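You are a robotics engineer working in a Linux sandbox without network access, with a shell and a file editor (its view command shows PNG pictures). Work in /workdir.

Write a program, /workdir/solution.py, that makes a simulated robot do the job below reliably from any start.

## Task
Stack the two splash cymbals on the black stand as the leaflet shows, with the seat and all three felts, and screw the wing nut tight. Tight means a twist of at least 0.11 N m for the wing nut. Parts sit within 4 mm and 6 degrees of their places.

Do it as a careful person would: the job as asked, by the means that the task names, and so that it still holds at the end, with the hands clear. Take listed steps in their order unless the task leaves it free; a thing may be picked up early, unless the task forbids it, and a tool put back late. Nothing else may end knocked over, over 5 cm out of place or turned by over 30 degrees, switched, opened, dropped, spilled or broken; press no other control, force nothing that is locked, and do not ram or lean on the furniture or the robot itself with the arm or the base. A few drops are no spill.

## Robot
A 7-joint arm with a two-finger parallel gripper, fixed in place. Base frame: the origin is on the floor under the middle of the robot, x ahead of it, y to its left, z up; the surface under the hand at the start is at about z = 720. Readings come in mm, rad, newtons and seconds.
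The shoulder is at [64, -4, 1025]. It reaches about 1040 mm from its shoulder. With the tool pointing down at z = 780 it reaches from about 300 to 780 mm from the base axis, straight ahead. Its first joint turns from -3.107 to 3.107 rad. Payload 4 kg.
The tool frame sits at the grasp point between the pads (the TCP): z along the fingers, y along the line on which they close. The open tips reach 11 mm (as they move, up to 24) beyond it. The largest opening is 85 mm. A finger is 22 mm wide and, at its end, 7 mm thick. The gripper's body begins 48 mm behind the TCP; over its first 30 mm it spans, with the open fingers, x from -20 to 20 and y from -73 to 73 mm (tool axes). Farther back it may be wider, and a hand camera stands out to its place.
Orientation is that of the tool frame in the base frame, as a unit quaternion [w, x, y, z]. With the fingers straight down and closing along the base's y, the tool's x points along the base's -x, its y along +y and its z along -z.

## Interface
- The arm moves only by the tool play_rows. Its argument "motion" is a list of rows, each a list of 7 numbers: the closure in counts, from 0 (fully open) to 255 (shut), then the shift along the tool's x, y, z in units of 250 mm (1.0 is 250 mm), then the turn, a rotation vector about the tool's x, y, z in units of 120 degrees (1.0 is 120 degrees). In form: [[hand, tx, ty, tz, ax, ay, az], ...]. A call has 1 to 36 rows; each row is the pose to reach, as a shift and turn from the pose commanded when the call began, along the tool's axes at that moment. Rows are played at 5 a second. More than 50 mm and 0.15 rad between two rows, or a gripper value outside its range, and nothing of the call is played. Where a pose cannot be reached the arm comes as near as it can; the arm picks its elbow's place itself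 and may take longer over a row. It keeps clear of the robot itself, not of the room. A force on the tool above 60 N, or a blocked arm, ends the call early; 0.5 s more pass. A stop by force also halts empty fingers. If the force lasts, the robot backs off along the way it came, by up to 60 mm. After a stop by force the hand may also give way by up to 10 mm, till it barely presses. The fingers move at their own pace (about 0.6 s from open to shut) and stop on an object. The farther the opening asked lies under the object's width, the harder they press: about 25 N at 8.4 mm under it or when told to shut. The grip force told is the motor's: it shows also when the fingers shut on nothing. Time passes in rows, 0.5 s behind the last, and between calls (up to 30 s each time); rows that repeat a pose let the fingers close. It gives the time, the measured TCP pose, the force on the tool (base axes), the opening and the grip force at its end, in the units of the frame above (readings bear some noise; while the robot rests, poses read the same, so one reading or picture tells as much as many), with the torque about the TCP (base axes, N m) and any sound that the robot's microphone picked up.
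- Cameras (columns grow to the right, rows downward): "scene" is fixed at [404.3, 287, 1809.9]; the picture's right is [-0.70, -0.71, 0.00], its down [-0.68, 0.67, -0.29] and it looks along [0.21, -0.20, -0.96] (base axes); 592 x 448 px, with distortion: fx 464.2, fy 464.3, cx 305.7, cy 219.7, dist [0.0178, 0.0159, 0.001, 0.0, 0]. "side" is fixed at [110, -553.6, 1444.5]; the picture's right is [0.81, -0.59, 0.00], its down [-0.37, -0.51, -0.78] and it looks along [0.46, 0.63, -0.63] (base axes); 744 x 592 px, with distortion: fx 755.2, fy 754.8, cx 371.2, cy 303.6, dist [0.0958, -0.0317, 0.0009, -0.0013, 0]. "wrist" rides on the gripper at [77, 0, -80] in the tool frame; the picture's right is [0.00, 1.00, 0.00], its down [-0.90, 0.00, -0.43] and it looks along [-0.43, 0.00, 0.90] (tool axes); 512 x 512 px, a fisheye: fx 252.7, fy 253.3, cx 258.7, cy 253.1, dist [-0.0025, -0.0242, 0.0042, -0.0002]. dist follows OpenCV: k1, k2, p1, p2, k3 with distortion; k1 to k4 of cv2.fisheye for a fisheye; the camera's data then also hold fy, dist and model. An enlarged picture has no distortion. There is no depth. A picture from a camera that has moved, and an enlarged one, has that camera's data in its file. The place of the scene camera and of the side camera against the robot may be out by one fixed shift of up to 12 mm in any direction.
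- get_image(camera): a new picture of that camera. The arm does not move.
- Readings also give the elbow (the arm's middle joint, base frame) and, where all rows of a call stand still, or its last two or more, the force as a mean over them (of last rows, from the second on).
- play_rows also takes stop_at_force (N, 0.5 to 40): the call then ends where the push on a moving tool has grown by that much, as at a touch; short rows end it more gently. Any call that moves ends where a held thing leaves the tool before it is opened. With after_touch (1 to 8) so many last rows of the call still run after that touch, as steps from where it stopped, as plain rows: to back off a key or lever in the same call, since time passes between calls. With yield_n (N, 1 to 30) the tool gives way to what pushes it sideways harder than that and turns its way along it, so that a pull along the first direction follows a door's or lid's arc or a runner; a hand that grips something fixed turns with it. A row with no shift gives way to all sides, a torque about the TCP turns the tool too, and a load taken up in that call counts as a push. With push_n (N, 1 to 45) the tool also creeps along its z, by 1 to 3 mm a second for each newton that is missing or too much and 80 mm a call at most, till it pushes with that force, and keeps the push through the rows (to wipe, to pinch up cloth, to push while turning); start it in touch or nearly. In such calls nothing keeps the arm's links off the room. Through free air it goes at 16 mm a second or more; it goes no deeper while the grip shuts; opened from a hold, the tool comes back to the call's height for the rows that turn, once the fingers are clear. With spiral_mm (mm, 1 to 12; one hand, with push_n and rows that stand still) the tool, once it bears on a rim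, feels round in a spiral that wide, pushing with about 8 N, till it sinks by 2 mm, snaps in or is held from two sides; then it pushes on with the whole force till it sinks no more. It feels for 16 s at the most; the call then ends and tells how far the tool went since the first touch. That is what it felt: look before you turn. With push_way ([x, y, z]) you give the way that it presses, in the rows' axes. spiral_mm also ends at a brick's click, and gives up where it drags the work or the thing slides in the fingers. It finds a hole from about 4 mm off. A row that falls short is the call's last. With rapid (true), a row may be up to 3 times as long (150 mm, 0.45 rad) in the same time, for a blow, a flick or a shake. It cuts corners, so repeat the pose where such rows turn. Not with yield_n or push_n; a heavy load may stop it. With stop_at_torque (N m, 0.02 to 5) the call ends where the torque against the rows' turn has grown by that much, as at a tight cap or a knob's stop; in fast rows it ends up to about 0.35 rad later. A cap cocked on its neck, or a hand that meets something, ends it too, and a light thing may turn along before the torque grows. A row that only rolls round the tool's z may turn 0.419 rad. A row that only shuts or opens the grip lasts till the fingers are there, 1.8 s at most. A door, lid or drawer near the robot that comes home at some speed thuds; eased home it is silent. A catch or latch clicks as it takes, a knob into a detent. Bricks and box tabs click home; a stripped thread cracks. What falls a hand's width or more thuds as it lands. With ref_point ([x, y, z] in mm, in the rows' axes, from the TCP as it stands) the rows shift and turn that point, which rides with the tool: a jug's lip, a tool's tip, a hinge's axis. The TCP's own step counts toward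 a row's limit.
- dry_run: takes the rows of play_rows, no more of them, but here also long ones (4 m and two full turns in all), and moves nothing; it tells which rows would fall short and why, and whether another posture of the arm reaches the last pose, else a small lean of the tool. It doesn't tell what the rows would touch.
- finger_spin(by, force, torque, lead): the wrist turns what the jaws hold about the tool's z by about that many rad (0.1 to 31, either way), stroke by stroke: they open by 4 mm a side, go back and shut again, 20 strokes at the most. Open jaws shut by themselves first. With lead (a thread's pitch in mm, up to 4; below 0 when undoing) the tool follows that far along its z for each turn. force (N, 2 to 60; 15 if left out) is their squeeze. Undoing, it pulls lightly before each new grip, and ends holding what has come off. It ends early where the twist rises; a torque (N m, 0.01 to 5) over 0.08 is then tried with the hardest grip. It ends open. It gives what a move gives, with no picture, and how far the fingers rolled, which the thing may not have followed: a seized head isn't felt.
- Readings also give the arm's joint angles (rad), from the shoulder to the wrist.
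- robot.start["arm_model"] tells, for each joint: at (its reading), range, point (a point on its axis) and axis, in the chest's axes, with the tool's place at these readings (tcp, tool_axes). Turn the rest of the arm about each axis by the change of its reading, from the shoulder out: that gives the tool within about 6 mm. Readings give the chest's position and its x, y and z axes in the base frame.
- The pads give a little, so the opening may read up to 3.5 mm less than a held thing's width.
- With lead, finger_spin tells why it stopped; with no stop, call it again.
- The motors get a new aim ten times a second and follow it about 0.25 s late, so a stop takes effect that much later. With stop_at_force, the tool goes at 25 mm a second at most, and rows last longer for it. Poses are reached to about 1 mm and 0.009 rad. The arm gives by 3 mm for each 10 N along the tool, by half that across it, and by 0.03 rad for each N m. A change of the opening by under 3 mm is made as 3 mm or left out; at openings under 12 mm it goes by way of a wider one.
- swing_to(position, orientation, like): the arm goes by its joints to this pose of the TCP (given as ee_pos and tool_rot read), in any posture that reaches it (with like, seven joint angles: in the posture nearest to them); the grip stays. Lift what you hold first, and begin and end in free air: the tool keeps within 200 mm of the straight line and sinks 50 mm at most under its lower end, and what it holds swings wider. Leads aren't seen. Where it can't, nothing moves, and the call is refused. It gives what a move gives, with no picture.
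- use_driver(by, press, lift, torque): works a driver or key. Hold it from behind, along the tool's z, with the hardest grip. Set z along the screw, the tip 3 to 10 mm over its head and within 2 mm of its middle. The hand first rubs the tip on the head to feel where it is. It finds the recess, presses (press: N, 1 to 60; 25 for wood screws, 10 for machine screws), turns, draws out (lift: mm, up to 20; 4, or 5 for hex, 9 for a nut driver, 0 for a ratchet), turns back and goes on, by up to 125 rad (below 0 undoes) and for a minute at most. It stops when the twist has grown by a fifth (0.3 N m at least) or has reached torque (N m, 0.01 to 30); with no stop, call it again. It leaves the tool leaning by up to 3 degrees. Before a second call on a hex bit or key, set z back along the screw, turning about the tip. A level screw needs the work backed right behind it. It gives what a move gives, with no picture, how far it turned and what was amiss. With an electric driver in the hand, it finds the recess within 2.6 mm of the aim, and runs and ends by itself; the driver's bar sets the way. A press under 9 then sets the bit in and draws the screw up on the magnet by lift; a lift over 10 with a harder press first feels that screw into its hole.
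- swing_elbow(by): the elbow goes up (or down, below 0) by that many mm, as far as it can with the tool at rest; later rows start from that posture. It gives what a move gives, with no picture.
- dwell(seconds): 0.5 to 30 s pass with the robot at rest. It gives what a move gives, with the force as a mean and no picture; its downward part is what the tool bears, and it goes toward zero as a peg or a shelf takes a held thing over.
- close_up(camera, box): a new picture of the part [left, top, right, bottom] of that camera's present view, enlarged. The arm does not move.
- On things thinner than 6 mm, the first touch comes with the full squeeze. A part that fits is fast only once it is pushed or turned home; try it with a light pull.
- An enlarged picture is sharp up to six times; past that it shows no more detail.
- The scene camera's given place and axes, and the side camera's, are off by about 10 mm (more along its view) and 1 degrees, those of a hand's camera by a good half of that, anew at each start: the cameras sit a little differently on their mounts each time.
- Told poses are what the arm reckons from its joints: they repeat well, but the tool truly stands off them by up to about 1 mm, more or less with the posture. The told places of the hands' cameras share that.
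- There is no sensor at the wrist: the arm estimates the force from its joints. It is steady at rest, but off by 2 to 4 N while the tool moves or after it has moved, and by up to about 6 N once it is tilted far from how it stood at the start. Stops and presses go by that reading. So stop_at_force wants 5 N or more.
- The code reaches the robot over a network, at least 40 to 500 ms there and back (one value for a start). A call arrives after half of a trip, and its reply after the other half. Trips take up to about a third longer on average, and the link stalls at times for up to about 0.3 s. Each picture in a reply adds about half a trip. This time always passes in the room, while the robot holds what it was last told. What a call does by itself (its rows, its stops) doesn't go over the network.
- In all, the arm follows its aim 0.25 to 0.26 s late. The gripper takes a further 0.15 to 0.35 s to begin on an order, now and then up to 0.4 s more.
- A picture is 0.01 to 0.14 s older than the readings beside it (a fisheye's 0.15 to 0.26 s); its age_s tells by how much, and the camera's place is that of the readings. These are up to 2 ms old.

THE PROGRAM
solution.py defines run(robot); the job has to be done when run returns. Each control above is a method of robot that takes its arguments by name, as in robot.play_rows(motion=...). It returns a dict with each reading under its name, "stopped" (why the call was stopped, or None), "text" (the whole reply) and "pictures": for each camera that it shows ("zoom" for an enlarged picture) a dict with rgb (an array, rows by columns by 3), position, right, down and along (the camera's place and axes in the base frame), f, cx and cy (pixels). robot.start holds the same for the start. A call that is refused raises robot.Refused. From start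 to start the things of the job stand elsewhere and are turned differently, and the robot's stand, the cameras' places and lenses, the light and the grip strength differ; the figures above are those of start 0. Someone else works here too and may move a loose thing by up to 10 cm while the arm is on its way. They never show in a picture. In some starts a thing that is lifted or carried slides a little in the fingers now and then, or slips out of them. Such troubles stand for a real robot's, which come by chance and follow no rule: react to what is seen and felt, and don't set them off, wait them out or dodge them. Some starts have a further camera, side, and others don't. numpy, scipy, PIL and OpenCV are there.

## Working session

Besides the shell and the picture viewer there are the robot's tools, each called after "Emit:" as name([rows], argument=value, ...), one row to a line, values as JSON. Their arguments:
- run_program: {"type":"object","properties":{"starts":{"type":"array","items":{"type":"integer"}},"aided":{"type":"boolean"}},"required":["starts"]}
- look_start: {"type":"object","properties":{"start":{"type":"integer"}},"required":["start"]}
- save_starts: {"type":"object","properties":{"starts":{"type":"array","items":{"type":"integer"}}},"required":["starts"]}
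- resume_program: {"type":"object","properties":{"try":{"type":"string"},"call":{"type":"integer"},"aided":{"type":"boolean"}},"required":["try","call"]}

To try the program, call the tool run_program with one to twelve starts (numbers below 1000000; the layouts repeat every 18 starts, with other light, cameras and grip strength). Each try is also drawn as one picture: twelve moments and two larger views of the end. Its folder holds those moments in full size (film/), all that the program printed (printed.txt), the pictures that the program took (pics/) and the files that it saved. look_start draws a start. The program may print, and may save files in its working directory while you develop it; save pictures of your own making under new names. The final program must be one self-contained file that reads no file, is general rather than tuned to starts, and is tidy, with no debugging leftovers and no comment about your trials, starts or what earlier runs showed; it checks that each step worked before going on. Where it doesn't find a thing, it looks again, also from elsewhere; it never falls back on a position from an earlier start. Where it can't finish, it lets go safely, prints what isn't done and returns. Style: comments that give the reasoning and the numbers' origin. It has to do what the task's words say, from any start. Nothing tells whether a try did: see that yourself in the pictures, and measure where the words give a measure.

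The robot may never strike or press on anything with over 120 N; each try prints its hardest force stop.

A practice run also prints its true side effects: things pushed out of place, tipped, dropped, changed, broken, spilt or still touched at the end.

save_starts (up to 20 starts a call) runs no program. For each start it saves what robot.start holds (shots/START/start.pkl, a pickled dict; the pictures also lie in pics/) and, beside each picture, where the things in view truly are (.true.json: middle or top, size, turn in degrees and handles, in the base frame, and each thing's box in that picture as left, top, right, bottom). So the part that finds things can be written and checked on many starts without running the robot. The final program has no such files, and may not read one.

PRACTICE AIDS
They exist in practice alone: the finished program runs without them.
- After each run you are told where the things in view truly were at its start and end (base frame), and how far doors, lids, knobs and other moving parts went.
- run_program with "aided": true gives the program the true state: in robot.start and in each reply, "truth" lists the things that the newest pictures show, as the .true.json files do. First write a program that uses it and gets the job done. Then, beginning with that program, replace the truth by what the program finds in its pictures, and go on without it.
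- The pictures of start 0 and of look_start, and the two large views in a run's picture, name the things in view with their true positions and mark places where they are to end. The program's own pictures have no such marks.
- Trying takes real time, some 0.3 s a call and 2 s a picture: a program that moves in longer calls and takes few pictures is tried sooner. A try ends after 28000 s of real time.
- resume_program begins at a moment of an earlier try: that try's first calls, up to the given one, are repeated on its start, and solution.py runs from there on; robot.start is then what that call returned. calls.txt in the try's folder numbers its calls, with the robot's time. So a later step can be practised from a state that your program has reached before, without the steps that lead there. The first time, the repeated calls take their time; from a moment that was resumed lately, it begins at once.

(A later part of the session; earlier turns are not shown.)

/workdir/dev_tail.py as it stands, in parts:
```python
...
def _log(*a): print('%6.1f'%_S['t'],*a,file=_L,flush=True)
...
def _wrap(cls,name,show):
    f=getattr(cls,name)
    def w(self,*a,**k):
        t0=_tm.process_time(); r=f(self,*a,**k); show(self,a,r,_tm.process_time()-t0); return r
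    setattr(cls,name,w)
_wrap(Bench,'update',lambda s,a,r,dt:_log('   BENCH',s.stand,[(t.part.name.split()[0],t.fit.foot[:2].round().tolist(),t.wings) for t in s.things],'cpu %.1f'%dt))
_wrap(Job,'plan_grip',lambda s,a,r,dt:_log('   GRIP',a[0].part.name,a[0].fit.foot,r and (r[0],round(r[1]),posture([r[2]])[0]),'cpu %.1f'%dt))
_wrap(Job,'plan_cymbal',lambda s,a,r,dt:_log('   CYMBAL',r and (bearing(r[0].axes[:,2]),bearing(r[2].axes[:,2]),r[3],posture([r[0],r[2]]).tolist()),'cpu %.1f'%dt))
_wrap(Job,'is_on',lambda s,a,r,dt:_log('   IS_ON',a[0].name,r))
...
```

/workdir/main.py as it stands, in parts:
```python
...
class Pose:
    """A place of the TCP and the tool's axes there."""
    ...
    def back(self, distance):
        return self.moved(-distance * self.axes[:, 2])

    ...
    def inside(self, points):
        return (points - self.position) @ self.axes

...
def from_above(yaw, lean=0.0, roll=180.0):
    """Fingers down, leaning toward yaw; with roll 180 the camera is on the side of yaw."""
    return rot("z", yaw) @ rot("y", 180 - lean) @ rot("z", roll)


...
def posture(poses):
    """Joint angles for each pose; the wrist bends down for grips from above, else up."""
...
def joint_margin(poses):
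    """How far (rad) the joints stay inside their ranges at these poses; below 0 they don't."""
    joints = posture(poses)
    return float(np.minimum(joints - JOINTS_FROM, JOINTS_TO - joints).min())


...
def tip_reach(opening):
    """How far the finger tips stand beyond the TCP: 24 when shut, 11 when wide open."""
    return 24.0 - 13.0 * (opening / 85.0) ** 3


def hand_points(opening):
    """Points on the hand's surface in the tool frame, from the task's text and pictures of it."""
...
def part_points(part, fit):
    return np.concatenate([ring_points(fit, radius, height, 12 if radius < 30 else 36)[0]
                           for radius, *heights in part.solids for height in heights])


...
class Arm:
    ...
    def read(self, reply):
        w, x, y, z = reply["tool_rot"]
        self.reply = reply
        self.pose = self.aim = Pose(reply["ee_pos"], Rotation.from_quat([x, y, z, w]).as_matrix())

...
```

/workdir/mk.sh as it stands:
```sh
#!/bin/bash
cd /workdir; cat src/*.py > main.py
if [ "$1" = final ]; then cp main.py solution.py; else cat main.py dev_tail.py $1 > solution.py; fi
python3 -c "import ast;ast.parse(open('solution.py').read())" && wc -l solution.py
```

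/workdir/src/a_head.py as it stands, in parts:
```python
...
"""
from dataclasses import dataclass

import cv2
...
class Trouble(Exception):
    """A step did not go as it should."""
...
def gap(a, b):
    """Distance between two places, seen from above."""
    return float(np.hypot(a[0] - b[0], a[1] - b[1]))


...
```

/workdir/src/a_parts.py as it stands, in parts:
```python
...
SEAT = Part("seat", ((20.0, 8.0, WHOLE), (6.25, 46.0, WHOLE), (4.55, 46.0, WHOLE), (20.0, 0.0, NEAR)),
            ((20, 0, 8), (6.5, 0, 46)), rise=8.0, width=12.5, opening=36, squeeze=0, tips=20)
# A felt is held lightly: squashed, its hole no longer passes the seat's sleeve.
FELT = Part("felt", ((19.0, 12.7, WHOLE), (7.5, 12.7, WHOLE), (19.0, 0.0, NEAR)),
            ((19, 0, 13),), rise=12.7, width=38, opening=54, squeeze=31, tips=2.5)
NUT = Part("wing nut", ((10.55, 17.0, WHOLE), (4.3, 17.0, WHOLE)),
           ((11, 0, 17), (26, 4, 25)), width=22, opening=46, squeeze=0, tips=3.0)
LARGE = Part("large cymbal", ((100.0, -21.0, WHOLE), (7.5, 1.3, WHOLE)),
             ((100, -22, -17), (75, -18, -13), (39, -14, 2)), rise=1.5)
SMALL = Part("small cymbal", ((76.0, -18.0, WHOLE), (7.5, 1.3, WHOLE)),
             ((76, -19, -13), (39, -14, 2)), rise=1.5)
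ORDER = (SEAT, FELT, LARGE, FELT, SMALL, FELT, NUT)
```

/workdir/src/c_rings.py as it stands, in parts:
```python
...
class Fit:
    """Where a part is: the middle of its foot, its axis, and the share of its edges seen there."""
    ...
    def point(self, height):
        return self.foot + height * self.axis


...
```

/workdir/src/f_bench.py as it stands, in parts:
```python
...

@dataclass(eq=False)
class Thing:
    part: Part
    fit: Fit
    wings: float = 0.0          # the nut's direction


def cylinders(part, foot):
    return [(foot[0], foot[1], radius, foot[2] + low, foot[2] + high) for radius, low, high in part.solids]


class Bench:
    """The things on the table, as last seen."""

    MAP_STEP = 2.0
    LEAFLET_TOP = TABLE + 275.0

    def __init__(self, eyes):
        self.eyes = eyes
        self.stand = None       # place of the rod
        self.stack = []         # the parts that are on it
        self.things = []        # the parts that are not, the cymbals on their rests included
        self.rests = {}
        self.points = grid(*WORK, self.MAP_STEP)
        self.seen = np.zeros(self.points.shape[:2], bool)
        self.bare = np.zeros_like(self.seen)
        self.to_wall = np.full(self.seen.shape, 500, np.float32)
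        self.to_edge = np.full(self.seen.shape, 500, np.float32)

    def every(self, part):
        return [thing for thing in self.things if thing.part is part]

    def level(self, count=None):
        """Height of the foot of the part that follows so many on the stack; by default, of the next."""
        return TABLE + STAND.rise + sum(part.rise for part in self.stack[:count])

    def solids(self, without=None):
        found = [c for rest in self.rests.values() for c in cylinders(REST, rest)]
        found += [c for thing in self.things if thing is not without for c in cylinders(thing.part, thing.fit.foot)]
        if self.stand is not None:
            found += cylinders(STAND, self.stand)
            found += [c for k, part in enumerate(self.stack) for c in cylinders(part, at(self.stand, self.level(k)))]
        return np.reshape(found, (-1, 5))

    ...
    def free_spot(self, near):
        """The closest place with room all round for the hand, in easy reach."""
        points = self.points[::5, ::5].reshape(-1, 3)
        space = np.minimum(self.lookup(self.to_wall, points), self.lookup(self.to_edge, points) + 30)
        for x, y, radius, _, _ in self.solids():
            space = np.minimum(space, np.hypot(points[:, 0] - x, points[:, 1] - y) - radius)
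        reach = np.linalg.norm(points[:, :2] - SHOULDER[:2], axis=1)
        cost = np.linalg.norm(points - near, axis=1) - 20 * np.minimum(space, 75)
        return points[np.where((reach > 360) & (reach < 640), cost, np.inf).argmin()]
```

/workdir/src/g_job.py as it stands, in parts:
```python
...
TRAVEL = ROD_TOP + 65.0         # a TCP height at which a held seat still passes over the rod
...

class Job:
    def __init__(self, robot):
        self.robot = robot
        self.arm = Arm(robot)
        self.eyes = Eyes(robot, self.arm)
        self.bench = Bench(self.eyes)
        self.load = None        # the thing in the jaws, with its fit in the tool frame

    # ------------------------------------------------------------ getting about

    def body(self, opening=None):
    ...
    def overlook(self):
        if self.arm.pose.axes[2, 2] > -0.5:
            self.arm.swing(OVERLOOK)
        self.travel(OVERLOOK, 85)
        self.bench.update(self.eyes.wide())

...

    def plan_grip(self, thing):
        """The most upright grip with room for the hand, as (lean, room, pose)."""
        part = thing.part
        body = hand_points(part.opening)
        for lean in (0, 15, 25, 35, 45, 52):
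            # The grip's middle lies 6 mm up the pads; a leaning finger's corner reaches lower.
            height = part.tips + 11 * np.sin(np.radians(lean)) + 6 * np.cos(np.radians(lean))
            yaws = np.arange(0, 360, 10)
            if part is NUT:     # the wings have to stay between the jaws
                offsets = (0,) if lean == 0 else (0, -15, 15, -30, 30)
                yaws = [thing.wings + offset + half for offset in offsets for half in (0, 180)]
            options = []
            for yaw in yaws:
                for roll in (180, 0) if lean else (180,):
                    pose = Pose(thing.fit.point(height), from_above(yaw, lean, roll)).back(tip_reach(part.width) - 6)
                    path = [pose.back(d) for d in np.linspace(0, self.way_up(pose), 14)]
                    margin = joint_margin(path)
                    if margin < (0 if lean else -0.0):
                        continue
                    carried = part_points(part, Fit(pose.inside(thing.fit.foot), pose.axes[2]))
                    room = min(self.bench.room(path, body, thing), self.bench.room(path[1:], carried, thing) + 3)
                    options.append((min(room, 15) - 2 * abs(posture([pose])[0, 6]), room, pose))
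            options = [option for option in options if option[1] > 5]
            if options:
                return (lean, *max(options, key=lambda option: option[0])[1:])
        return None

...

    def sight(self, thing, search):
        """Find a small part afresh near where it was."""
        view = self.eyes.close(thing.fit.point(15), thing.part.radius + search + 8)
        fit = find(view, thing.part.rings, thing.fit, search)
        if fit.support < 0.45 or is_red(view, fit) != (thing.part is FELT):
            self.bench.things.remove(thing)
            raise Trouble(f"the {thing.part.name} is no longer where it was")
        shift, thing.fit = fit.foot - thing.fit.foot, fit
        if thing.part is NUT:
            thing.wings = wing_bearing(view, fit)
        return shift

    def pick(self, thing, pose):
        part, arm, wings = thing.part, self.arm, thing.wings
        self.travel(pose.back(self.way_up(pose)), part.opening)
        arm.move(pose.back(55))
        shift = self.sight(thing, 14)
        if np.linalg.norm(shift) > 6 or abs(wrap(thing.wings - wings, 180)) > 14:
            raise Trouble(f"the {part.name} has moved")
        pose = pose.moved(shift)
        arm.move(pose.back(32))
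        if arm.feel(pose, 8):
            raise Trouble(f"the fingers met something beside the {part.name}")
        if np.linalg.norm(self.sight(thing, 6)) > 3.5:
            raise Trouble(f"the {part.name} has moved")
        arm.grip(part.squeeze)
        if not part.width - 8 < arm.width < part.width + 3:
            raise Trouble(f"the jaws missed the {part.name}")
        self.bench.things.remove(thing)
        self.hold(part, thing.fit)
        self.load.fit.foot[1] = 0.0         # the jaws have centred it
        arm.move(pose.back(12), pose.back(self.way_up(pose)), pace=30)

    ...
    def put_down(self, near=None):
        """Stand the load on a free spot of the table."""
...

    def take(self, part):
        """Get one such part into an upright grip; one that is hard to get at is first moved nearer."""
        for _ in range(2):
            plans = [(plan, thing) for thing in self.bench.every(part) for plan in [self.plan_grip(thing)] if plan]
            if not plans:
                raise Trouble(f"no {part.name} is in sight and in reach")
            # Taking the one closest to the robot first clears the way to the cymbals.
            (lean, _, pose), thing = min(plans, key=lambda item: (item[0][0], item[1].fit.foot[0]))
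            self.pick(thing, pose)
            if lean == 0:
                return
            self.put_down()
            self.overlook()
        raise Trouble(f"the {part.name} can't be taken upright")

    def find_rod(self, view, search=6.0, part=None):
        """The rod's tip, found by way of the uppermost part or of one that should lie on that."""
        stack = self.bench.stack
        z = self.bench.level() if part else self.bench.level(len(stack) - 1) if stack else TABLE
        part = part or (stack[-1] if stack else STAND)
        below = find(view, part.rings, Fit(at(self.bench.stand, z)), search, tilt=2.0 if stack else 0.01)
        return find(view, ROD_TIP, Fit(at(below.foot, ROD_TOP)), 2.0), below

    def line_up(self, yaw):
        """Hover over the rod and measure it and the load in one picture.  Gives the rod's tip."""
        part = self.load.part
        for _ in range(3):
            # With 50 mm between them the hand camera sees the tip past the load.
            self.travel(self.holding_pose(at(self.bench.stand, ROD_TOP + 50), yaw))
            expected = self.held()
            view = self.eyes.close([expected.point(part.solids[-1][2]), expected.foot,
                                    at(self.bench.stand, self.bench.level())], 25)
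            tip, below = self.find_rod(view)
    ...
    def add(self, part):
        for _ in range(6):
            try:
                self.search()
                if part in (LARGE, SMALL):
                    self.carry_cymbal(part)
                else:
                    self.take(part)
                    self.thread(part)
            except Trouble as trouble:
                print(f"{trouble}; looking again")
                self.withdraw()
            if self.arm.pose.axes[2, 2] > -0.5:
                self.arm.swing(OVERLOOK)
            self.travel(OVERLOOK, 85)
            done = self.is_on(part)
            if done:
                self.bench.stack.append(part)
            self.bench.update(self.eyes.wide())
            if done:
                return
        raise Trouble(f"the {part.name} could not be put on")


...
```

```bash
cd /workdir && python3 - <<'EOF'
s=open('src/g_job.py').read()
i=s.index('    def plan_grip'); j=s.index('    def sight')
s=s[:i]+s[j:]
s=s.replace('self.way_up(','way_up(').replace('self.plan_grip(thing)','plan_grip(self.bench, thing)')
s=s.replace('''

class Job:''','''

@dataclass
class Grip:
    thing: Thing
    pose: Pose
    lean: float
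    room: float


def way_up(pose):
    """How far back along the fingers the travelling height lies."""
    return (TRAVEL - pose.position[2]) / -pose.axes[2, 2]


def plan_grip(bench, thing):
    """The most upright grip on a small part that leaves room for the hand, or None."""
    part = thing.part
    hand, tight = hand_points(part.opening), []
    # The nut's wings have to stay between the jaws; they have 36 degrees of play there.
    yaws = ([(thing.wings + off + half, off) for off in (0, -12, 12, -24, 24) for half in (0, 180)]
            if part is NUT else [(yaw, 0) for yaw in range(0, 360, 10)])
    for lean in (0, 15, 25, 35, 45, 52):
        # The grip's middle lies 6 mm up the pads; a leaning finger's corner reaches lower.
        height = part.tips + 11 * np.sin(np.radians(lean)) + 6 * np.cos(np.radians(lean))
        options = []
        for (yaw, off), roll in product(yaws, (180, 0) if lean else (180,)):
            pose = Pose(thing.fit.point(height), from_above(yaw, lean, roll)).back(tip_reach(part.width) - 6)
            path = [pose.back(d) for d in np.linspace(0, way_up(pose), 14)]
            if joint_margin(path) > 0:
                carried = part_points(part, Fit(pose.inside(thing.fit.foot), pose.axes[2]))
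                room = min(bench.room(path, hand, thing), bench.room(path[1:], carried, thing) + 3)
                merit = min(room, 15) - abs(posture([pose])[0, 6]) - abs(off) / 8
                options.append((merit, Grip(thing, pose, lean, room)))
        roomy = [option for option in options if option[1].room > 7]
        if roomy:
            return max(roomy, key=lambda option: option[0])[1]
        tight += [grip for _, grip in options if grip.room > 2.5]
    return max(tight, key=lambda grip: grip.room - grip.lean / 15, default=None)


class Job:''')
i=s.index('    def take('); j=s.index('    def find_rod')
s=s[:i]+'''    def take(self, part):
        """Get one such part into an upright grip; one that is hard to get at is first moved nearer."""
        for _ in range(2):
            grips = [plan_grip(self.bench, thing) for thing in self.bench.every(part)]
            if not any(grips):
                raise Trouble(f"no {part.name} is in sight and in reach")
            # Taking the one closest to the robot first clears the way to the cymbals.
            grip = min(filter(None, grips), key=lambda grip: (grip.lean, grip.pose.position[0]))
            self.pick(grip)
            if grip.lean == 0:
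                return
            self.put_down()
            self.overlook()
        raise Trouble(f"the {part.name} can't be taken upright")

    def gather(self):
        """Bring in the parts that would be hard to get at once the large cymbal overhangs the table."""
        for _ in range(3):
            later = copy(self.bench)
            later.stack = list(ORDER[:-1])
            later.things = [thing for thing in later.things if thing.part is not LARGE]
            awkward = [thing for thing in later.every(FELT) + later.every(NUT)
                       if gap(thing.fit.foot, later.stand) < 260
                       for grip in [plan_grip(later, thing)] if not grip or grip.lean or grip.room < 10]
            grip = next(filter(None, (plan_grip(self.bench, thing) for thing in awkward)), None)
            if not grip:
                return
            self.pick(grip)
            self.put_down()
            self.overlook()

'''+s[j:]
s=s.replace('''    def pick(self, thing, pose):
        part, arm, wings = thing.part, self.arm, thing.wings
''','''    def pick(self, grip):
        thing, pose, arm = grip.thing, grip.pose, self.arm
        part, wings = thing.part, thing.wings
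''')
s=s.replace('''                if part in (LARGE, SMALL):
                    self.carry''','''                if part is LARGE:
                    self.gather()
                if part in (LARGE, SMALL):
                    self.carry''')
open('src/g_job.py','w').write(s)
s=open('src/a_head.py').read()
s=s.replace("from dataclasses import dataclass\n","from copy import copy\nfrom dataclasses import dataclass\nfrom itertools import product\n")
open('src/a_head.py','w').write(s)
s=open('src/a_parts.py').read()
s=s.replace("opening=36","opening=30").replace("opening=46","opening=38")
open('src/a_parts.py','w').write(s)
s=open('src/f_bench.py').read()
s=s.replace('''        for x, y, radius, _, _ in self.solids():
            space''','''        for x, y, radius, _, _ in [*self.solids(), *cylinders(LARGE, self.stand)]:
            space''')
open('src/f_bench.py','w').write(s)
s=open('dev_tail.py').read()
i=s.index("_wrap(Job,'plan_grip'"); j=s.index("_wrap(Job,'plan_cymbal'")
s=s[:i]+'''_pg=plan_grip
def plan_grip(b,t):
    r=_pg(b,t); _log('   GRIP',t.part.name,t.fit.foot,r and (r.lean,round(r.room),posture([r.pose])[0])); return r
'''+s[j:]
open('dev_tail.py','w').write(s)
EOF
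./mk.sh
```

```text
1412 solution.py
```

Emit:
run_program(starts=[36,38,40,43], aided=true)

```text
start 36: the program ran to its end; ended at 356 s after 259 calls; force stops 0; side effects: none; picture: runs/014_start36/film.png
truly, at the start (base frame, mm): cymbal stand middle [690.0, 80.0, 795.0], turned -91.0 degrees; cymbal seat middle [670.0, 208.0, 743.0], turned -92.0 degrees; cymbal felt middle [495.0, -203.0, 726.0], turned 57.0 degrees; large splash cymbal middle [677.0, 344.0, 780.0], turned -65.0 degrees; cymbal felt middle [743.0, -56.0, 726.0], turned 140.0 degrees; small splash cymbal middle [714.0, -256.0, 781.0], turned -92.0 degrees; cymbal felt middle [561.0, -40.0, 726.0], turned -74.0 degrees; wing nut middle [633.0, -94.0, 732.0], turned -151.0 degrees; cymbal rest middle [714.0, -256.0, 760.0], turned -92.0 degrees
truly, at the end (base frame, mm): cymbal stand middle [690.0, 81.0, 795.0], turned -91.0 degrees; cymbal seat middle [691.0, 80.0, 828.0], turned -149.0 degrees; cymbal felt middle [690.0, 80.0, 819.0], turned 102.0 degrees; large splash cymbal middle [690.0, 79.0, 816.0], turned -76.0 degrees; cymbal felt middle [691.0, 81.0, 848.0], turned -142.0 degrees; small splash cymbal middle [690.0, 80.0, 832.0], turned -92.0 degrees; cymbal felt middle [691.0, 80.0, 834.0], turned -60.0 degrees; wing nut middle [690.0, 81.0, 872.0], turned -49.0 degrees; cymbal rest middle [677.0, 344.0, 760.0], turned -65.0 degrees; leaflet middle [978.0, 298.0, 853.0], turned -95.0 degrees; cymbal rest middle [714.0, -256.0, 760.0], turned -92.0 degrees
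the arm stopped: stopped in row 4: the held thing left the tool; the commanded pose is now the measured one; looking again
Stopped: the jaws missed the wing nut.  Not on the stand: nothing.  The wing nut is not tight.

start 38: the program ran to its end; ended at 241 s after 167 calls; force stops 0; side effects: none; picture: runs/014_start38/film.png
truly, at the start (base frame, mm): cymbal stand middle [599.0, -30.0, 795.0], turned 130.0 degrees; cymbal seat middle [450.0, 62.0, 743.0], turned 169.0 degrees; cymbal felt middle [468.0, -171.0, 726.0], turned 17.0 degrees; large splash cymbal middle [586.0, 341.0, 780.0], turned -67.0 degrees; cymbal felt middle [595.0, -181.0, 726.0], turned 98.0 degrees; small splash cymbal middle [628.0, -275.0, 781.0], turned -90.0 degrees; cymbal felt middle [629.0, 200.0, 726.0], turned -172.0 degrees; wing nut middle [444.0, -98.0, 732.0], turned -23.0 degrees; cymbal rest middle [628.0, -275.0, 760.0], turned -90.0 degrees
truly, at the end (base frame, mm): cymbal stand middle [599.0, -30.0, 796.0], turned 130.0 degrees; cymbal seat middle [599.0, -29.0, 828.0], turned 156.0 degrees; cymbal felt middle [467.0, -172.0, 726.0], turned 18.0 degrees; large splash cymbal middle [599.0, -30.0, 803.0], turned -87.0 degrees; cymbal felt middle [471.0, -271.0, 726.0], turned 123.0 degrees; small splash cymbal middle [628.0, -275.0, 781.0], turned -90.0 degrees; cymbal felt middle [629.0, 200.0, 726.0], turned -172.0 degrees; wing nut middle [444.0, -98.0, 732.0], turned -23.0 degrees
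the arm stopped: stopped in row 4: the held thing left the tool; the commanded pose is now the measured one; looking again
the jaws missed the felt; looking again
the jaws missed the felt; looking again
the arm stopped: stopped in row 4: the held thing left the tool; the commanded pose is now the measured one; looking again
the arm stopped: stopped in row 4: the held thing left the tool; the commanded pose is now the measured one; looking again
the arm stopped: stopped in row 4: the held thing left the tool; the commanded pose is now the measured one; looking again
Stopped: the large cymbal could not be put on.  Not on the stand: large cymbal, felt, small cymbal, felt, wing nut.  The wing nut is not tight.

start 40: the program ran to its end; ended at 244 s after 187 calls; force stops 0; side effects: none; picture: runs/014_start40/film.png
truly, at the start (base frame, mm): cymbal stand middle [681.0, -7.0, 795.0], turned -95.0 degrees; cymbal seat middle [761.0, 128.0, 743.0], turned 107.0 degrees; cymbal felt middle [848.0, -40.0, 726.0], turned 19.0 degrees; large splash cymbal middle [717.0, 258.0, 780.0], turned -116.0 degrees; cymbal felt middle [545.0, 9.0, 726.0], turned -102.0 degrees; small splash cymbal middle [587.0, -208.0, 781.0], turned -96.0 degrees; cymbal felt middle [573.0, 208.0, 726.0], turned -6.0 degrees; wing nut middle [689.0, 141.0, 732.0], turned 153.0 degrees; cymbal rest middle [587.0, -208.0, 760.0], turned -96.0 degrees
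truly, at the end (base frame, mm): cymbal stand middle [681.0, -7.0, 795.0], turned -95.0 degrees; cymbal seat middle [680.0, -7.0, 828.0], turned 23.0 degrees; cymbal felt middle [680.0, -7.0, 834.0], turned 17.0 degrees; large splash cymbal middle [680.0, -6.0, 816.0], turned -114.0 degrees; cymbal felt middle [679.0, -6.0, 819.0], turned -111.0 degrees; small splash cymbal middle [587.0, -208.0, 781.0], turned -96.0 degrees; cymbal felt middle [573.0, 208.0, 726.0], turned -6.0 degrees; wing nut middle [689.0, 141.0, 732.0], turned 153.0 degrees; cymbal rest middle [587.0, -208.0, 760.0], turned -96.0 degrees
the felt has moved; looking again
the large cymbal is not in the fingers as it was; looking again
no room to take the small cymbal; looking again
no room to take the small cymbal; looking again
no room to take the small cymbal; looking again
no room to take the small cymbal; looking again
no room to take the small cymbal; looking again
no room to take the small cymbal; looking again
Stopped: the small cymbal could not be put on.  Not on the stand: small cymbal, felt, wing nut.  The wing nut is not tight.

start 43: the program ran to its end; ended at 468 s after 343 calls; force stops 0; side effects: none; picture: runs/014_start43/film.png
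truly, at the start (base frame, mm): cymbal stand middle [721.0, 21.0, 795.0], turned -75.0 degrees; cymbal seat middle [532.0, 287.0, 743.0], turned 95.0 degrees; cymbal felt middle [654.0, -151.0, 726.0], turned 170.0 degrees; large splash cymbal middle [666.0, 321.0, 780.0], turned -111.0 degrees; cymbal felt middle [738.0, -150.0, 726.0], turned -6.0 degrees; small splash cymbal middle [841.0, -268.0, 781.0], turned -89.0 degrees; cymbal felt middle [737.0, 193.0, 726.0], turned -162.0 degrees; wing nut middle [891.0, 19.0, 732.0], turned 173.0 degrees; cymbal rest middle [841.0, -268.0, 760.0], turned -89.0 degrees
truly, at the end (base frame, mm): cymbal stand middle [721.0, 21.0, 795.0], turned -75.0 degrees; cymbal seat middle [721.0, 20.0, 828.0], turned 66.0 degrees; cymbal felt middle [721.0, 20.0, 820.0], turned 176.0 degrees; large splash cymbal middle [725.0, 20.0, 859.0], turned -112.0 degrees; cymbal felt middle [721.0, 20.0, 833.0], turned 2.0 degrees; small splash cymbal middle [841.0, -268.0, 781.0], turned -89.0 degrees; cymbal felt middle [613.0, 151.0, 726.0], turned -153.0 degrees; wing nut middle [704.0, -59.0, 732.0], turned -178.0 degrees
the arm stopped: stopped in row 8: the held thing left the tool; the commanded pose is now the measured one; looking again
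the large cymbal is not in the fingers as it was; looking again
the arm stopped: stopped in row 5: the held thing left the tool; the commanded pose is now the measured one; looking again
the large cymbal is not on its rest; looking again
the large cymbal is not on its rest; looking again
the large cymbal is not on its rest; looking again
Stopped: the large cymbal could not be put on.  Not on the stand: large cymbal, felt, small cymbal, felt, wing nut.  The wing nut is not tight.
```

```bash
cd /workdir; cat > lg.sh <<'EOF'
#!/bin/bash
# lg.sh run from to [pattern-to-drop]
awk -v a=$2 -v b=$3 '$1+0>=a && $1+0<=b' /workdir/runs/$1/log.txt | grep -v "close_up\|get_image" | grep -v "${4:-XXXX}" | sed 's/; the commanded pose is now the measured one//; s/, / /g; s/  */ /g; s/cymbal //g; s/splash //' | cut -c1-${W:-190}
EOF
chmod +x lg.sh; ./lg.sh 014_start36 20 135 "BENCH"
```

```text
 26.4 #24 move<travel<overlook 14 p [399.8 -0.6 1060.3] F [0.1 0.3 0.7] Tz -0.15 w 85.1 0.0 q3/7 0.698 -0.496 
 26.4 FIND f020 find_stand<update<overlook stand [680. 79.3 720. ] d [ 0. 0.3 -0. ] tilt 0.0 sup 0.32
 26.4 FIND f021 find_stand<update<overlook stand [671.6 77.1 720. ] d [ 6.6 1.1 -0. ] tilt 0.0 sup 0.34
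 26.4 FIND f022 find_stand<update<overlook stand [ 674.5 -269.1 720. ] d [ 0.5 -6.1 0. ] tilt 0.0 sup 0.27
 26.4 FIND f023 find_grey_parts<update<overlook seat [668.3 209.1 720. ] d [-9.7 -8.9 -0. ] tilt 0.0 sup 0.57
 26.4 GRIP seat [668.3 209.1 720. ] (0 16 array([ 0.3 1.1 0. 1. -0. 1.1 0.9]))
 31.8 #30 move<travel<pick 11 p [668.5 209.1 936.3] F [0.2 -0.7 1.3] Tz 0.17 w 30.0 0.0 q3/7 0.735 1.155 
 31.8 TRUE leaflet [978.0 298.0 853.0] tilt 0 yaw -95.0 [720.0 985.0]
 33.2 #31 move<pick<take 4 p [668.1 209.5 819.7] F [-0.1 -0.9 0.6] Tz -0.02 w 30.0 0.0 q3/7 0.723 1.23 
 33.2 FIND f024 sight<pick<take seat [671.4 207.2 720. ] d [ 3.1 -1.9 0. ] tilt 0.0 sup 0.81
 34.4 #33 move<pick<take 2 p [671.3 207.6 796.5] F [0.5 -1.0 0.9] Tz 0.06 w 30.0 0.0 q3/7 0.705 1.237 
 36.4 #34 feel<pick<take 7 {'stop_at_force': 8} p [671.5 207.2 764.4] F [0.9 -0.1 -0.3] Tz -0.01 w 30.0 0.1 q3/7 0.682 1.248 
 36.4 FIND f025 sight<pick<take seat [671.3 206.5 720. ] d [-0.1 -0.7 -0. ] tilt 0.0 sup 0.80
 38.4 #36 grip<pick<take 4 p [671.5 207.2 764.5] F [0.8 -0.1 0.3] Tz -0.04 w 11.5 29.0 q3/7 0.682 1.248 
 38.4 TRUE seat [671.0 208.0 743.0] tilt 0 yaw -91.0 [720.0 766.0]
 40.6 #37 move<pick<take 8 p [671.6 207.4 936.5] F [-0.1 -0.5 0.8] Tz 0.03 w 11.5 29.0 q3/7 0.756 1.161 
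 40.6 TRUE seat [672.0 208.0 915.0] tilt 0 yaw -91.0 [892.0 938.0]
 43.2 #38 move<travel<line_up 10 p [693.7 85.4 965.6] F [0.0 -0.2 -0.4] Tz 0.09 w 11.5 29.1 q3/7 0.913 0.347 
 43.2 TRUE seat [694.0 85.0 944.0] tilt 0 yaw -151.0 [921.0 967.0]
 43.2 TRUE seat [694.0 86.0 944.0] tilt 0 yaw -151.0 [921.0 967.0]
 43.2 FIND f026 find_rod<line_up<thread stand [689. 79.3 720. ] d [-4.2 -5.4 0. ] tilt 0.0 sup 0.55
 43.2 FIND f027 find_rod<line_up<thread tip [690.8 79. 871. ] d [ 1.8 -0.3 0. ] tilt 0.0 sup 0.69
 43.2 FIND f028 line_up<thread<add seat [692.8 84.8 920.7] d [-0.2 -0.7 -0.4] tilt 1.3 sup 0.79
 44.6 #40 move<thread<add 3 p [691.3 80.2 920.3] F [0.5 -0.2 1.0] Tz 0.02 w 11.5 29.3 q3/7 0.922 0.405 
 44.6 TRUE seat [691.0 80.0 899.0] tilt 0 yaw -151.0 [876.0 922.0]
 45.9 #41 feel<thread<add 15 {'stop_at_force': 6.0} p [691.2 79.7 915.3] F [-0.3 0.2 1.3] Tz -0.13 w 11.5 28.8 q3/7 0.915 0.408 STOP stopped in row 4: the force on the tool changed by as muc
 45.9 TRUE stand [690.0 80.0 796.0] tilt 0 yaw -91.0 [720.0 871.0]
 45.9 TRUE seat [691.0 80.0 894.0] tilt 0 yaw -151.0 [871.0 917.0]
 52.4 #42 thread<add<run 2 {'push_n': 8 'spiral_mm': 4} p [690.2 80.0 849.5] F [0.9 -1.3 0.7] Tz -0.13 w 11.5 28.6 q3/7 0.871 0.447 STOP stopped in row 2: it sank and bears again or is held 
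 52.4 TEXT 1.047 0.871 1.021 -0.749 1.349 0.447] | elbow: [391.8 156.0 1230.9] | joints allow a turn about the tool's z of: [3.665 -3.316] | the tool went since the first touch: [-0.7 0.0 -5
 52.4 TRUE seat [690.0 80.0 828.0] tilt 0 yaw -151.0 [805.0 851.0]
 53.2 #43 feel<thread<add 1 {'stop_at_force': 6.0} p [690.3 80.0 850.3] F [0.3 -1.4 -0.3] Tz -0.1 w 11.5 28.8 q3/7 0.871 0.447 
 53.2 TRUE seat [690.0 80.0 829.0] tilt 0 yaw -151.0 [806.0 852.0]
 55.0 #44 grip<let_go<thread 4 p [690.3 80.0 850.4] F [0.4 -1.2 -0.2] Tz -0.1 w 29.6 0.1 q3/7 0.871 0.447 
 55.0 TRUE seat [691.0 80.0 828.0] tilt 0 yaw -150.0 [805.0 851.0]
 56.4 #45 move<thread<add 4 p [690.5 79.6 936.1] F [-0.2 -1.0 0.5] Tz 0.0 w 29.6 0.1 q3/7 0.874 0.379 
 60.2 #46 move<travel<add 10 p [399.7 -0.4 1059.7] F [-1.0 0.0 0.2] Tz 0.11 w 85.1 0.0 q3/7 0.763 -0.56 
 60.2 FIND f029 find_rod<is_on<add seat [689.6 81.3 805. ] d [-1.2 2.3 -0. ] tilt 0.0 sup 0.66
 60.2 FIND f030 find_rod<is_on<add tip [688.8 81.4 871. ] d [-0.8 0.2 0. ] tilt 0.0 sup 0.96
 60.2 IS_ON seat True
 60.2 FIND f031 find_stand<update<add stand [692.1 82.2 720. ] d [ 9.1 3.2 -0. ] tilt 0.0 sup 0.63
 60.2 GRIP felt [559.3 -39.3 720. ] (0 34 array([-0.1 0.8 0. 1.7 -0. 0.6 0.1]))
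 60.2 GRIP felt [ 496.7 -205.1 720. ] (0 53 array([-0.4 0.8 0. 1.7 0. 0.6 -0.1]))
 60.2 GRIP felt [745.5 -54.4 720. ] (0 33 array([-0.1 1.2 0. 0.7 -0. 1.2 0.1]))
 64.0 #50 move<travel<pick 8 p [497.2 -204.7 935.2] F [0.2 -0.3 0.3] Tz 0.1 w 54.0 0.1 q3/7 2.131 -0.583 
 65.6 #51 move<pick<take 5 p [496.6 -204.7 800.2] F [0.9 -0.7 0.4] Tz 0.13 w 54.0 0.1 q3/7 2.304 -0.719 
 65.6 FIND f032 sight<pick<take felt [ 493.8 -203.4 720. ] d [-2.9 1.6 0. ] tilt 0.0 sup 0.85
 66.8 #53 move<pick<take 2 p [493.6 -202.8 777.2] F [0.1 -0.1 1.9] Tz 0.17 w 54.0 0.0 q3/7 2.334 -0.754 
 68.8 #54 feel<pick<take 7 {'stop_at_force': 8} p [494.2 -203.3 744.7] F [0.4 -1.1 1.0] Tz 0.07 w 54.0 0.0 q3/7 2.379 -0.794 
 68.8 FIND f033 sight<pick<take felt [ 492.8 -203.1 720. ] d [-1. 0.4 -0. ] tilt 0.0 sup 0.81
 71.0 #56 grip<pick<take 4 p [494.2 -203.4 745.7] F [0.6 -0.8 2.5] Tz 0.08 w 33.3 5.4 q3/7 2.379 -0.794 
 71.0 TRUE felt [495.0 -204.0 727.0] tilt 0 yaw 57.0 [720.0 733.0]
 73.2 #57 move<pick<take 8 p [492.7 -204.4 936.2] F [-0.7 -0.8 -0.1] Tz 0.05 w 33.3 4.8 q3/7 2.133 -0.574 
 73.2 TRUE felt [494.0 -205.0 917.0] tilt 0 yaw 57.0 [910.0 924.0]
 75.9 #58 move<travel<line_up 10 p [692.7 82.4 947.3] F [0.1 -0.6 0.4] Tz 0.04 w 33.3 4.3 q3/7 2.131 -0.286 
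 75.9 TRUE felt [694.0 83.0 928.0] tilt 0 yaw 97.0 [922.0 935.0]
 75.9 FIND f034 find_rod<line_up<thread seat [690.6 78.9 805. ] d [-1.5 -3.3 0. ] tilt 0.5 sup 0.57
 75.9 FIND f035 find_rod<line_up<thread tip [689.3 78.9 871. ] d [-1.3 -0. -0. ] tilt 0.0 sup 0.69
 75.9 FIND f036 line_up<thread<add felt [691.8 82.8 921.6] d [0.3 0.7 0. ] tilt 1.5 sup 0.60
 77.4 #60 move<thread<add 3 p [690.2 78.9 902.8] F [-0.2 0.7 0.3] Tz -0.01 w 33.3 4.9 q3/7 2.145 -0.328 
 77.4 TRUE felt [691.0 79.0 884.0] tilt 1 yaw 97.0 [877.0 891.0]
 79.5 #61 feel<thread<add 13 {'stop_at_force': 6.0} p [690.1 79.7 875.9] F [0.4 -2.0 1.8] Tz 0.1 w 32.9 6.3 q3/7 2.149 -0.354 STOP stopped in row 8: the force on the tool changed by as much 
 79.5 TRUE seat [691.0 80.0 828.0] tilt 1 yaw -150.0 [805.0 851.0]
 79.5 TRUE felt [691.0 80.0 858.0] tilt 1 yaw 97.0 [851.0 864.0]
 81.3 #62 grip<let_go<thread 4 p [690.1 79.7 875.9] F [0.5 -1.6 0.9] Tz 0.1 w 54.4 0.1 q3/7 2.149 -0.354 
 81.3 TRUE seat [690.0 81.0 828.0] tilt 0 yaw -149.0 [805.0 851.0]
 81.3 TRUE felt [689.0 80.0 820.0] tilt 0 yaw 102.0 [813.0 826.0]
 82.5 #63 move<thread<add 3 p [690.0 79.4 936.8] F [-0.6 -0.7 -1.1] Tz -0.1 w 54.4 0.1 q3/7 2.115 -0.307 
 85.4 #64 move<travel<add 10 p [400.5 -0.2 1061.2] F [-0.2 -0.4 -0.5] Tz 0.07 w 85.1 0.1 q3/7 0.845 -0.756 
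 85.4 FIND f037 find_rod<is_on<add felt [688.6 81.6 813. ] d [-0.7 2.8 -0. ] tilt 1.4 sup 0.77
 85.4 FIND f038 find_rod<is_on<add tip [689.3 82. 871. ] d [0.7 0.3 0. ] tilt 0.0 sup 0.97
 85.4 IS_ON felt True
 85.4 FIND f039 find_stand<update<add stand [691.9 82.6 720. ] d [8.9 0.6 0. ] tilt 0.0 sup 0.57
 85.4 GRIP felt [559.7 -38.5 720. ] (0 21 array([-0.1 0.8 0. 1.7 -0. 0.6 0.1]))
 85.4 GRIP felt [745.6 -54.5 720. ] (0 16 array([-0.1 1.2 0. 0.7 0. 1.2 -1. ]))
 85.4 GRIP wing nut [633.3 -92.8 720. ] (0 22 array([-0.2 1. 0. 1.3 -0. 0.8 0.6]))
 87.7 #68 move<travel<carry_2 p [400.9 -0.1 1061.6] F [-0.4 -0.7 -0.5] Tz 0.09 w 85.1 0.0 q3/7 0.846 -0.754 
 87.7 FIND f040 carry_cymbal<add<run large [674.3 345.5 789.6] d [-0.2 0.6 0. ] tilt 0.3 sup 0.78
 87.7 CYMBAL (55.00000000000001 45.00000000000001 np.float64(61.9939542457505) [[0.013809580860805483 1.3153736886563139 0.0 1.9252480255821265 0.9418654902743361 -1.5468834583032673 1.65110
 95.8 #70 swing<carry_cymbal<add 0 p [587.3 221.2 999.7] F [0.1 1.7 -2.4] Tz 0.33 w 85.1 0.0 q3/7 -0.019 1.398 
 95.8 FIND f041 find_rod<aim_scene_camera<carry_felt [671.7 90.3 813. ] d [-20.2 7.7 -0. ] tilt 0.4 sup 0.73
 95.8 FIND f042 find_rod<aim_scene_camera<carry_tip [672.6 89.6 871. ] d [ 0.9 -0.7 -0. ] tilt 0.0 sup 0.99
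 95.8 FIND f043 see_cymbal<carry_cymbal<add large [684.8 348.2 789.6] d [10.5 2.7 0. ] tilt 0.3 sup 0.62
 98.2 #73 move<carry_cymbal<add 7 p [586.8 220.9 796.8] F [1.4 1.1 -2.2] Tz 0.34 w 62.5 0.1 q3/7 -0.007 1.717 
 100.6 #74 feel<carry_cymbal<add 6 {'stop_at_force': 8} p [612.5 257.9 792.7] F [-0.2 0.0 -2.2] Tz 0.2 w 62.5 0.1 q3/7 -0.058 1.676 
 100.6 FIND f044 see_cymbal<carry_cymbal<add large [684.7 348.2 789.6] d [-0. 0. 0.] tilt 0.3 sup 0.54
 104.2 #76 carry_cymbal<add<run 11 p [612.2 257.9 793.8] F [-0.3 0.7 -1.9] Tz 0.07 w 1.5 22.7 q3/7 -0.058 1.676 
 104.2 TRUE large [677.0 344.0 783.0] tilt 12 yaw -65.0 [743.0 823.0]
 105.8 #77 move<carry_cymbal<add 5 p [612.6 257.8 816.5] F [-0.9 1.6 -4.2] Tz -0.18 w 1.5 22.8 q3/7 -0.065 1.67 
 105.8 TRUE large [678.0 343.0 805.0] tilt 13 yaw -65.0 [762.0 848.0]
 108.0 #78 move<carry_cymbal<add 8 p [612.5 257.8 940.1] F [0.5 1.5 -3.5] Tz 0.0 w 1.5 22.9 q3/7 -0.093 1.51 
 108.0 TRUE large [677.0 343.0 928.0] tilt 13 yaw -65.0 [885.0 971.0]
 110.2 #79 move<travel<carry_8 p [616.2 7.0 929.8] F [-0.6 2.4 -3.9] Tz -0.17 w 1.5 22.9 q3/7 0.106 1.428 
 110.2 TRUE large [695.0 80.0 925.0] tilt 9 yaw -76.0 [891.0 959.0]
 111.8 #80 move<carry_cymbal<add 5 p [616.2 7.3 873.6] F [0.1 2.4 -5.0] Tz 0.07 w 1.5 22.8 q3/7 0.093 1.515 
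 111.8 TRUE large [695.0 80.0 869.0] tilt 9 yaw -75.0 [834.0 903.0]
 111.8 FIND f045 see_cymbal<carry_cymbal<add large [694.9 83.9 880.7] d [1.6 1.8 0. ] tilt 7.8 sup 0.45
 113.1 #83 move<carry_cymbal<add 2 p [613.0 5.7 874.0] F [-0.5 2.1 -4.6] Tz -0.03 w 1.5 23.6 q3/7 0.096 1.52 
 113.1 TRUE large [692.0 79.0 869.0] tilt 9 yaw -76.0 [835.0 903.0]
 113.1 FIND f046 see_cymbal<carry_cymbal<add large [691.7 82.4 881.1] d [-0. 0. -0.] tilt 7.8 sup 0.45
 115.2 #86 feel<carry_cymbal<add 6 {'stop_at_force': 6} p [613.2 5.7 851.6] F [-1.2 1.7 -3.4] Tz 0.02 w 1.5 23.2 q3/7 0.106 1.543 
 115.2 TRUE large [692.0 79.0 847.0] tilt 9 yaw -75.0 [813.0 881.0]
 115.2 FIND f047 see_cymbal<carry_cymbal<add large [696.1 83.2 858.7] d [ 4.2 0.8 -0. ] tilt 7.8 sup 0.48
 116.5 #89 move<carry_cymbal<add 2 p [609.6 5.8 851.4] F [-0.1 1.5 -4.7] Tz -0.03 w 1.5 23.3 q3/7 0.108 1.553 
 116.5 TRUE large [689.0 79.0 847.0] tilt 9 yaw -75.0 [813.0 881.0]
 116.5 FIND f048 see_cymbal<carry_cymbal<add large [692.3 83. 858.5] d [-0.1 -0.2 -0. ] tilt 7.8 sup 0.46
 119.0 #92 feel<carry_cymbal<add 8 {'stop_at_force': 6} p [609.5 5.1 823.5] F [-0.4 1.5 -2.8] Tz 0.13 w 1.5 23.5 q3/7 0.101 1.583 
 119.0 TRUE large [689.0 78.0 819.0] tilt 9 yaw -75.0 [785.0 853.0]
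 120.8 #93 grip<let_go<carry_4 p [609.5 5.2 823.3] F [-0.1 1.7 -1.5] Tz 0.24 w 14.1 0.1 q3/7 0.101 1.583 
 120.8 TRUE seat [690.0 81.0 828.0] tilt 1 yaw -149.0 [805.0 851.0]
 120.8 TRUE felt [689.0 80.0 820.0] tilt 1 yaw 102.0 [813.0 827.0]
 120.8 TRUE large [689.0 79.0 818.0] tilt 6 yaw -76.0 [792.0 844.0]
 123.2 #94 move<carry_cymbal<add 9 p [577.4 -26.8 824.0] F [0.3 1.6 -1.5] Tz 0.07 w 14.1 0.0 q3/7 0.148 1.609 
 123.2 TRUE felt [689.0 80.0 819.0] tilt 0 yaw 102.0 [813.0 826.0]
 123.2 TRUE large [690.0 79.0 816.0] tilt 0 yaw -76.0 [804.0 827.0]
 125.0 #95 move<carry_cymbal<add 6 p [577.2 -26.4 1000.8] F [-0.5 1.6 -2.5] Tz -0.01 w 14.1 0.0 q3/7 0.178 1.314 
 132.9 #96 swing<add<run 0 p [399.7 -0.2 1060.3] F [-1.4 0.0 -0.2] Tz -0.06 w 14.1 0.0 q3/7 0.024 -0.012 
 134.4 #97 move<travel<add 2 p [399.8 0.2 1059.9] F [-0.9 0.1 -0.8] Tz 0.04 w 85.1 0.0 q3/7 0.033 0.005 
 134.4 FIND f049 find_rod<is_on<add large [688.6 80.9 825.7] d [-3.4 -1.7 0. ] tilt 0.9 sup 0.52
 134.4 FIND f050 find_rod<is_on<add tip [690. 81.9 871. ] d [1.4 1. 0. ] tilt 0.0 sup 0.91
 134.4 IS_ON large True
 134.4 FIND f051 find_stand<update<add large [688.4 80.3 825.7] d [-0.6 -1.7 0. ] tilt 0.0 sup 0.41
 134.4 FIND f052 find_stand<update<add large [690.3 80. 825.7] d [-10.7 7. 0. ] tilt 0.0 sup 0.43
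 134.4 FIND f053 find_stand<update<add large [697. 81.1 825.7] d [-7. -6.9 0. ] tilt 0.0 sup 0.21
 134.4 GRIP felt [559.5 -38.7 720. ] (0 21 array([-0.1 0.8 0. 1.7 -0. 0.6 0.1]))
 134.4 GRIP felt [745.8 -54.8 720. ] (0 17 array([-0.1 1.2 0. 0.7 0. 1.2 -0.8]))
```

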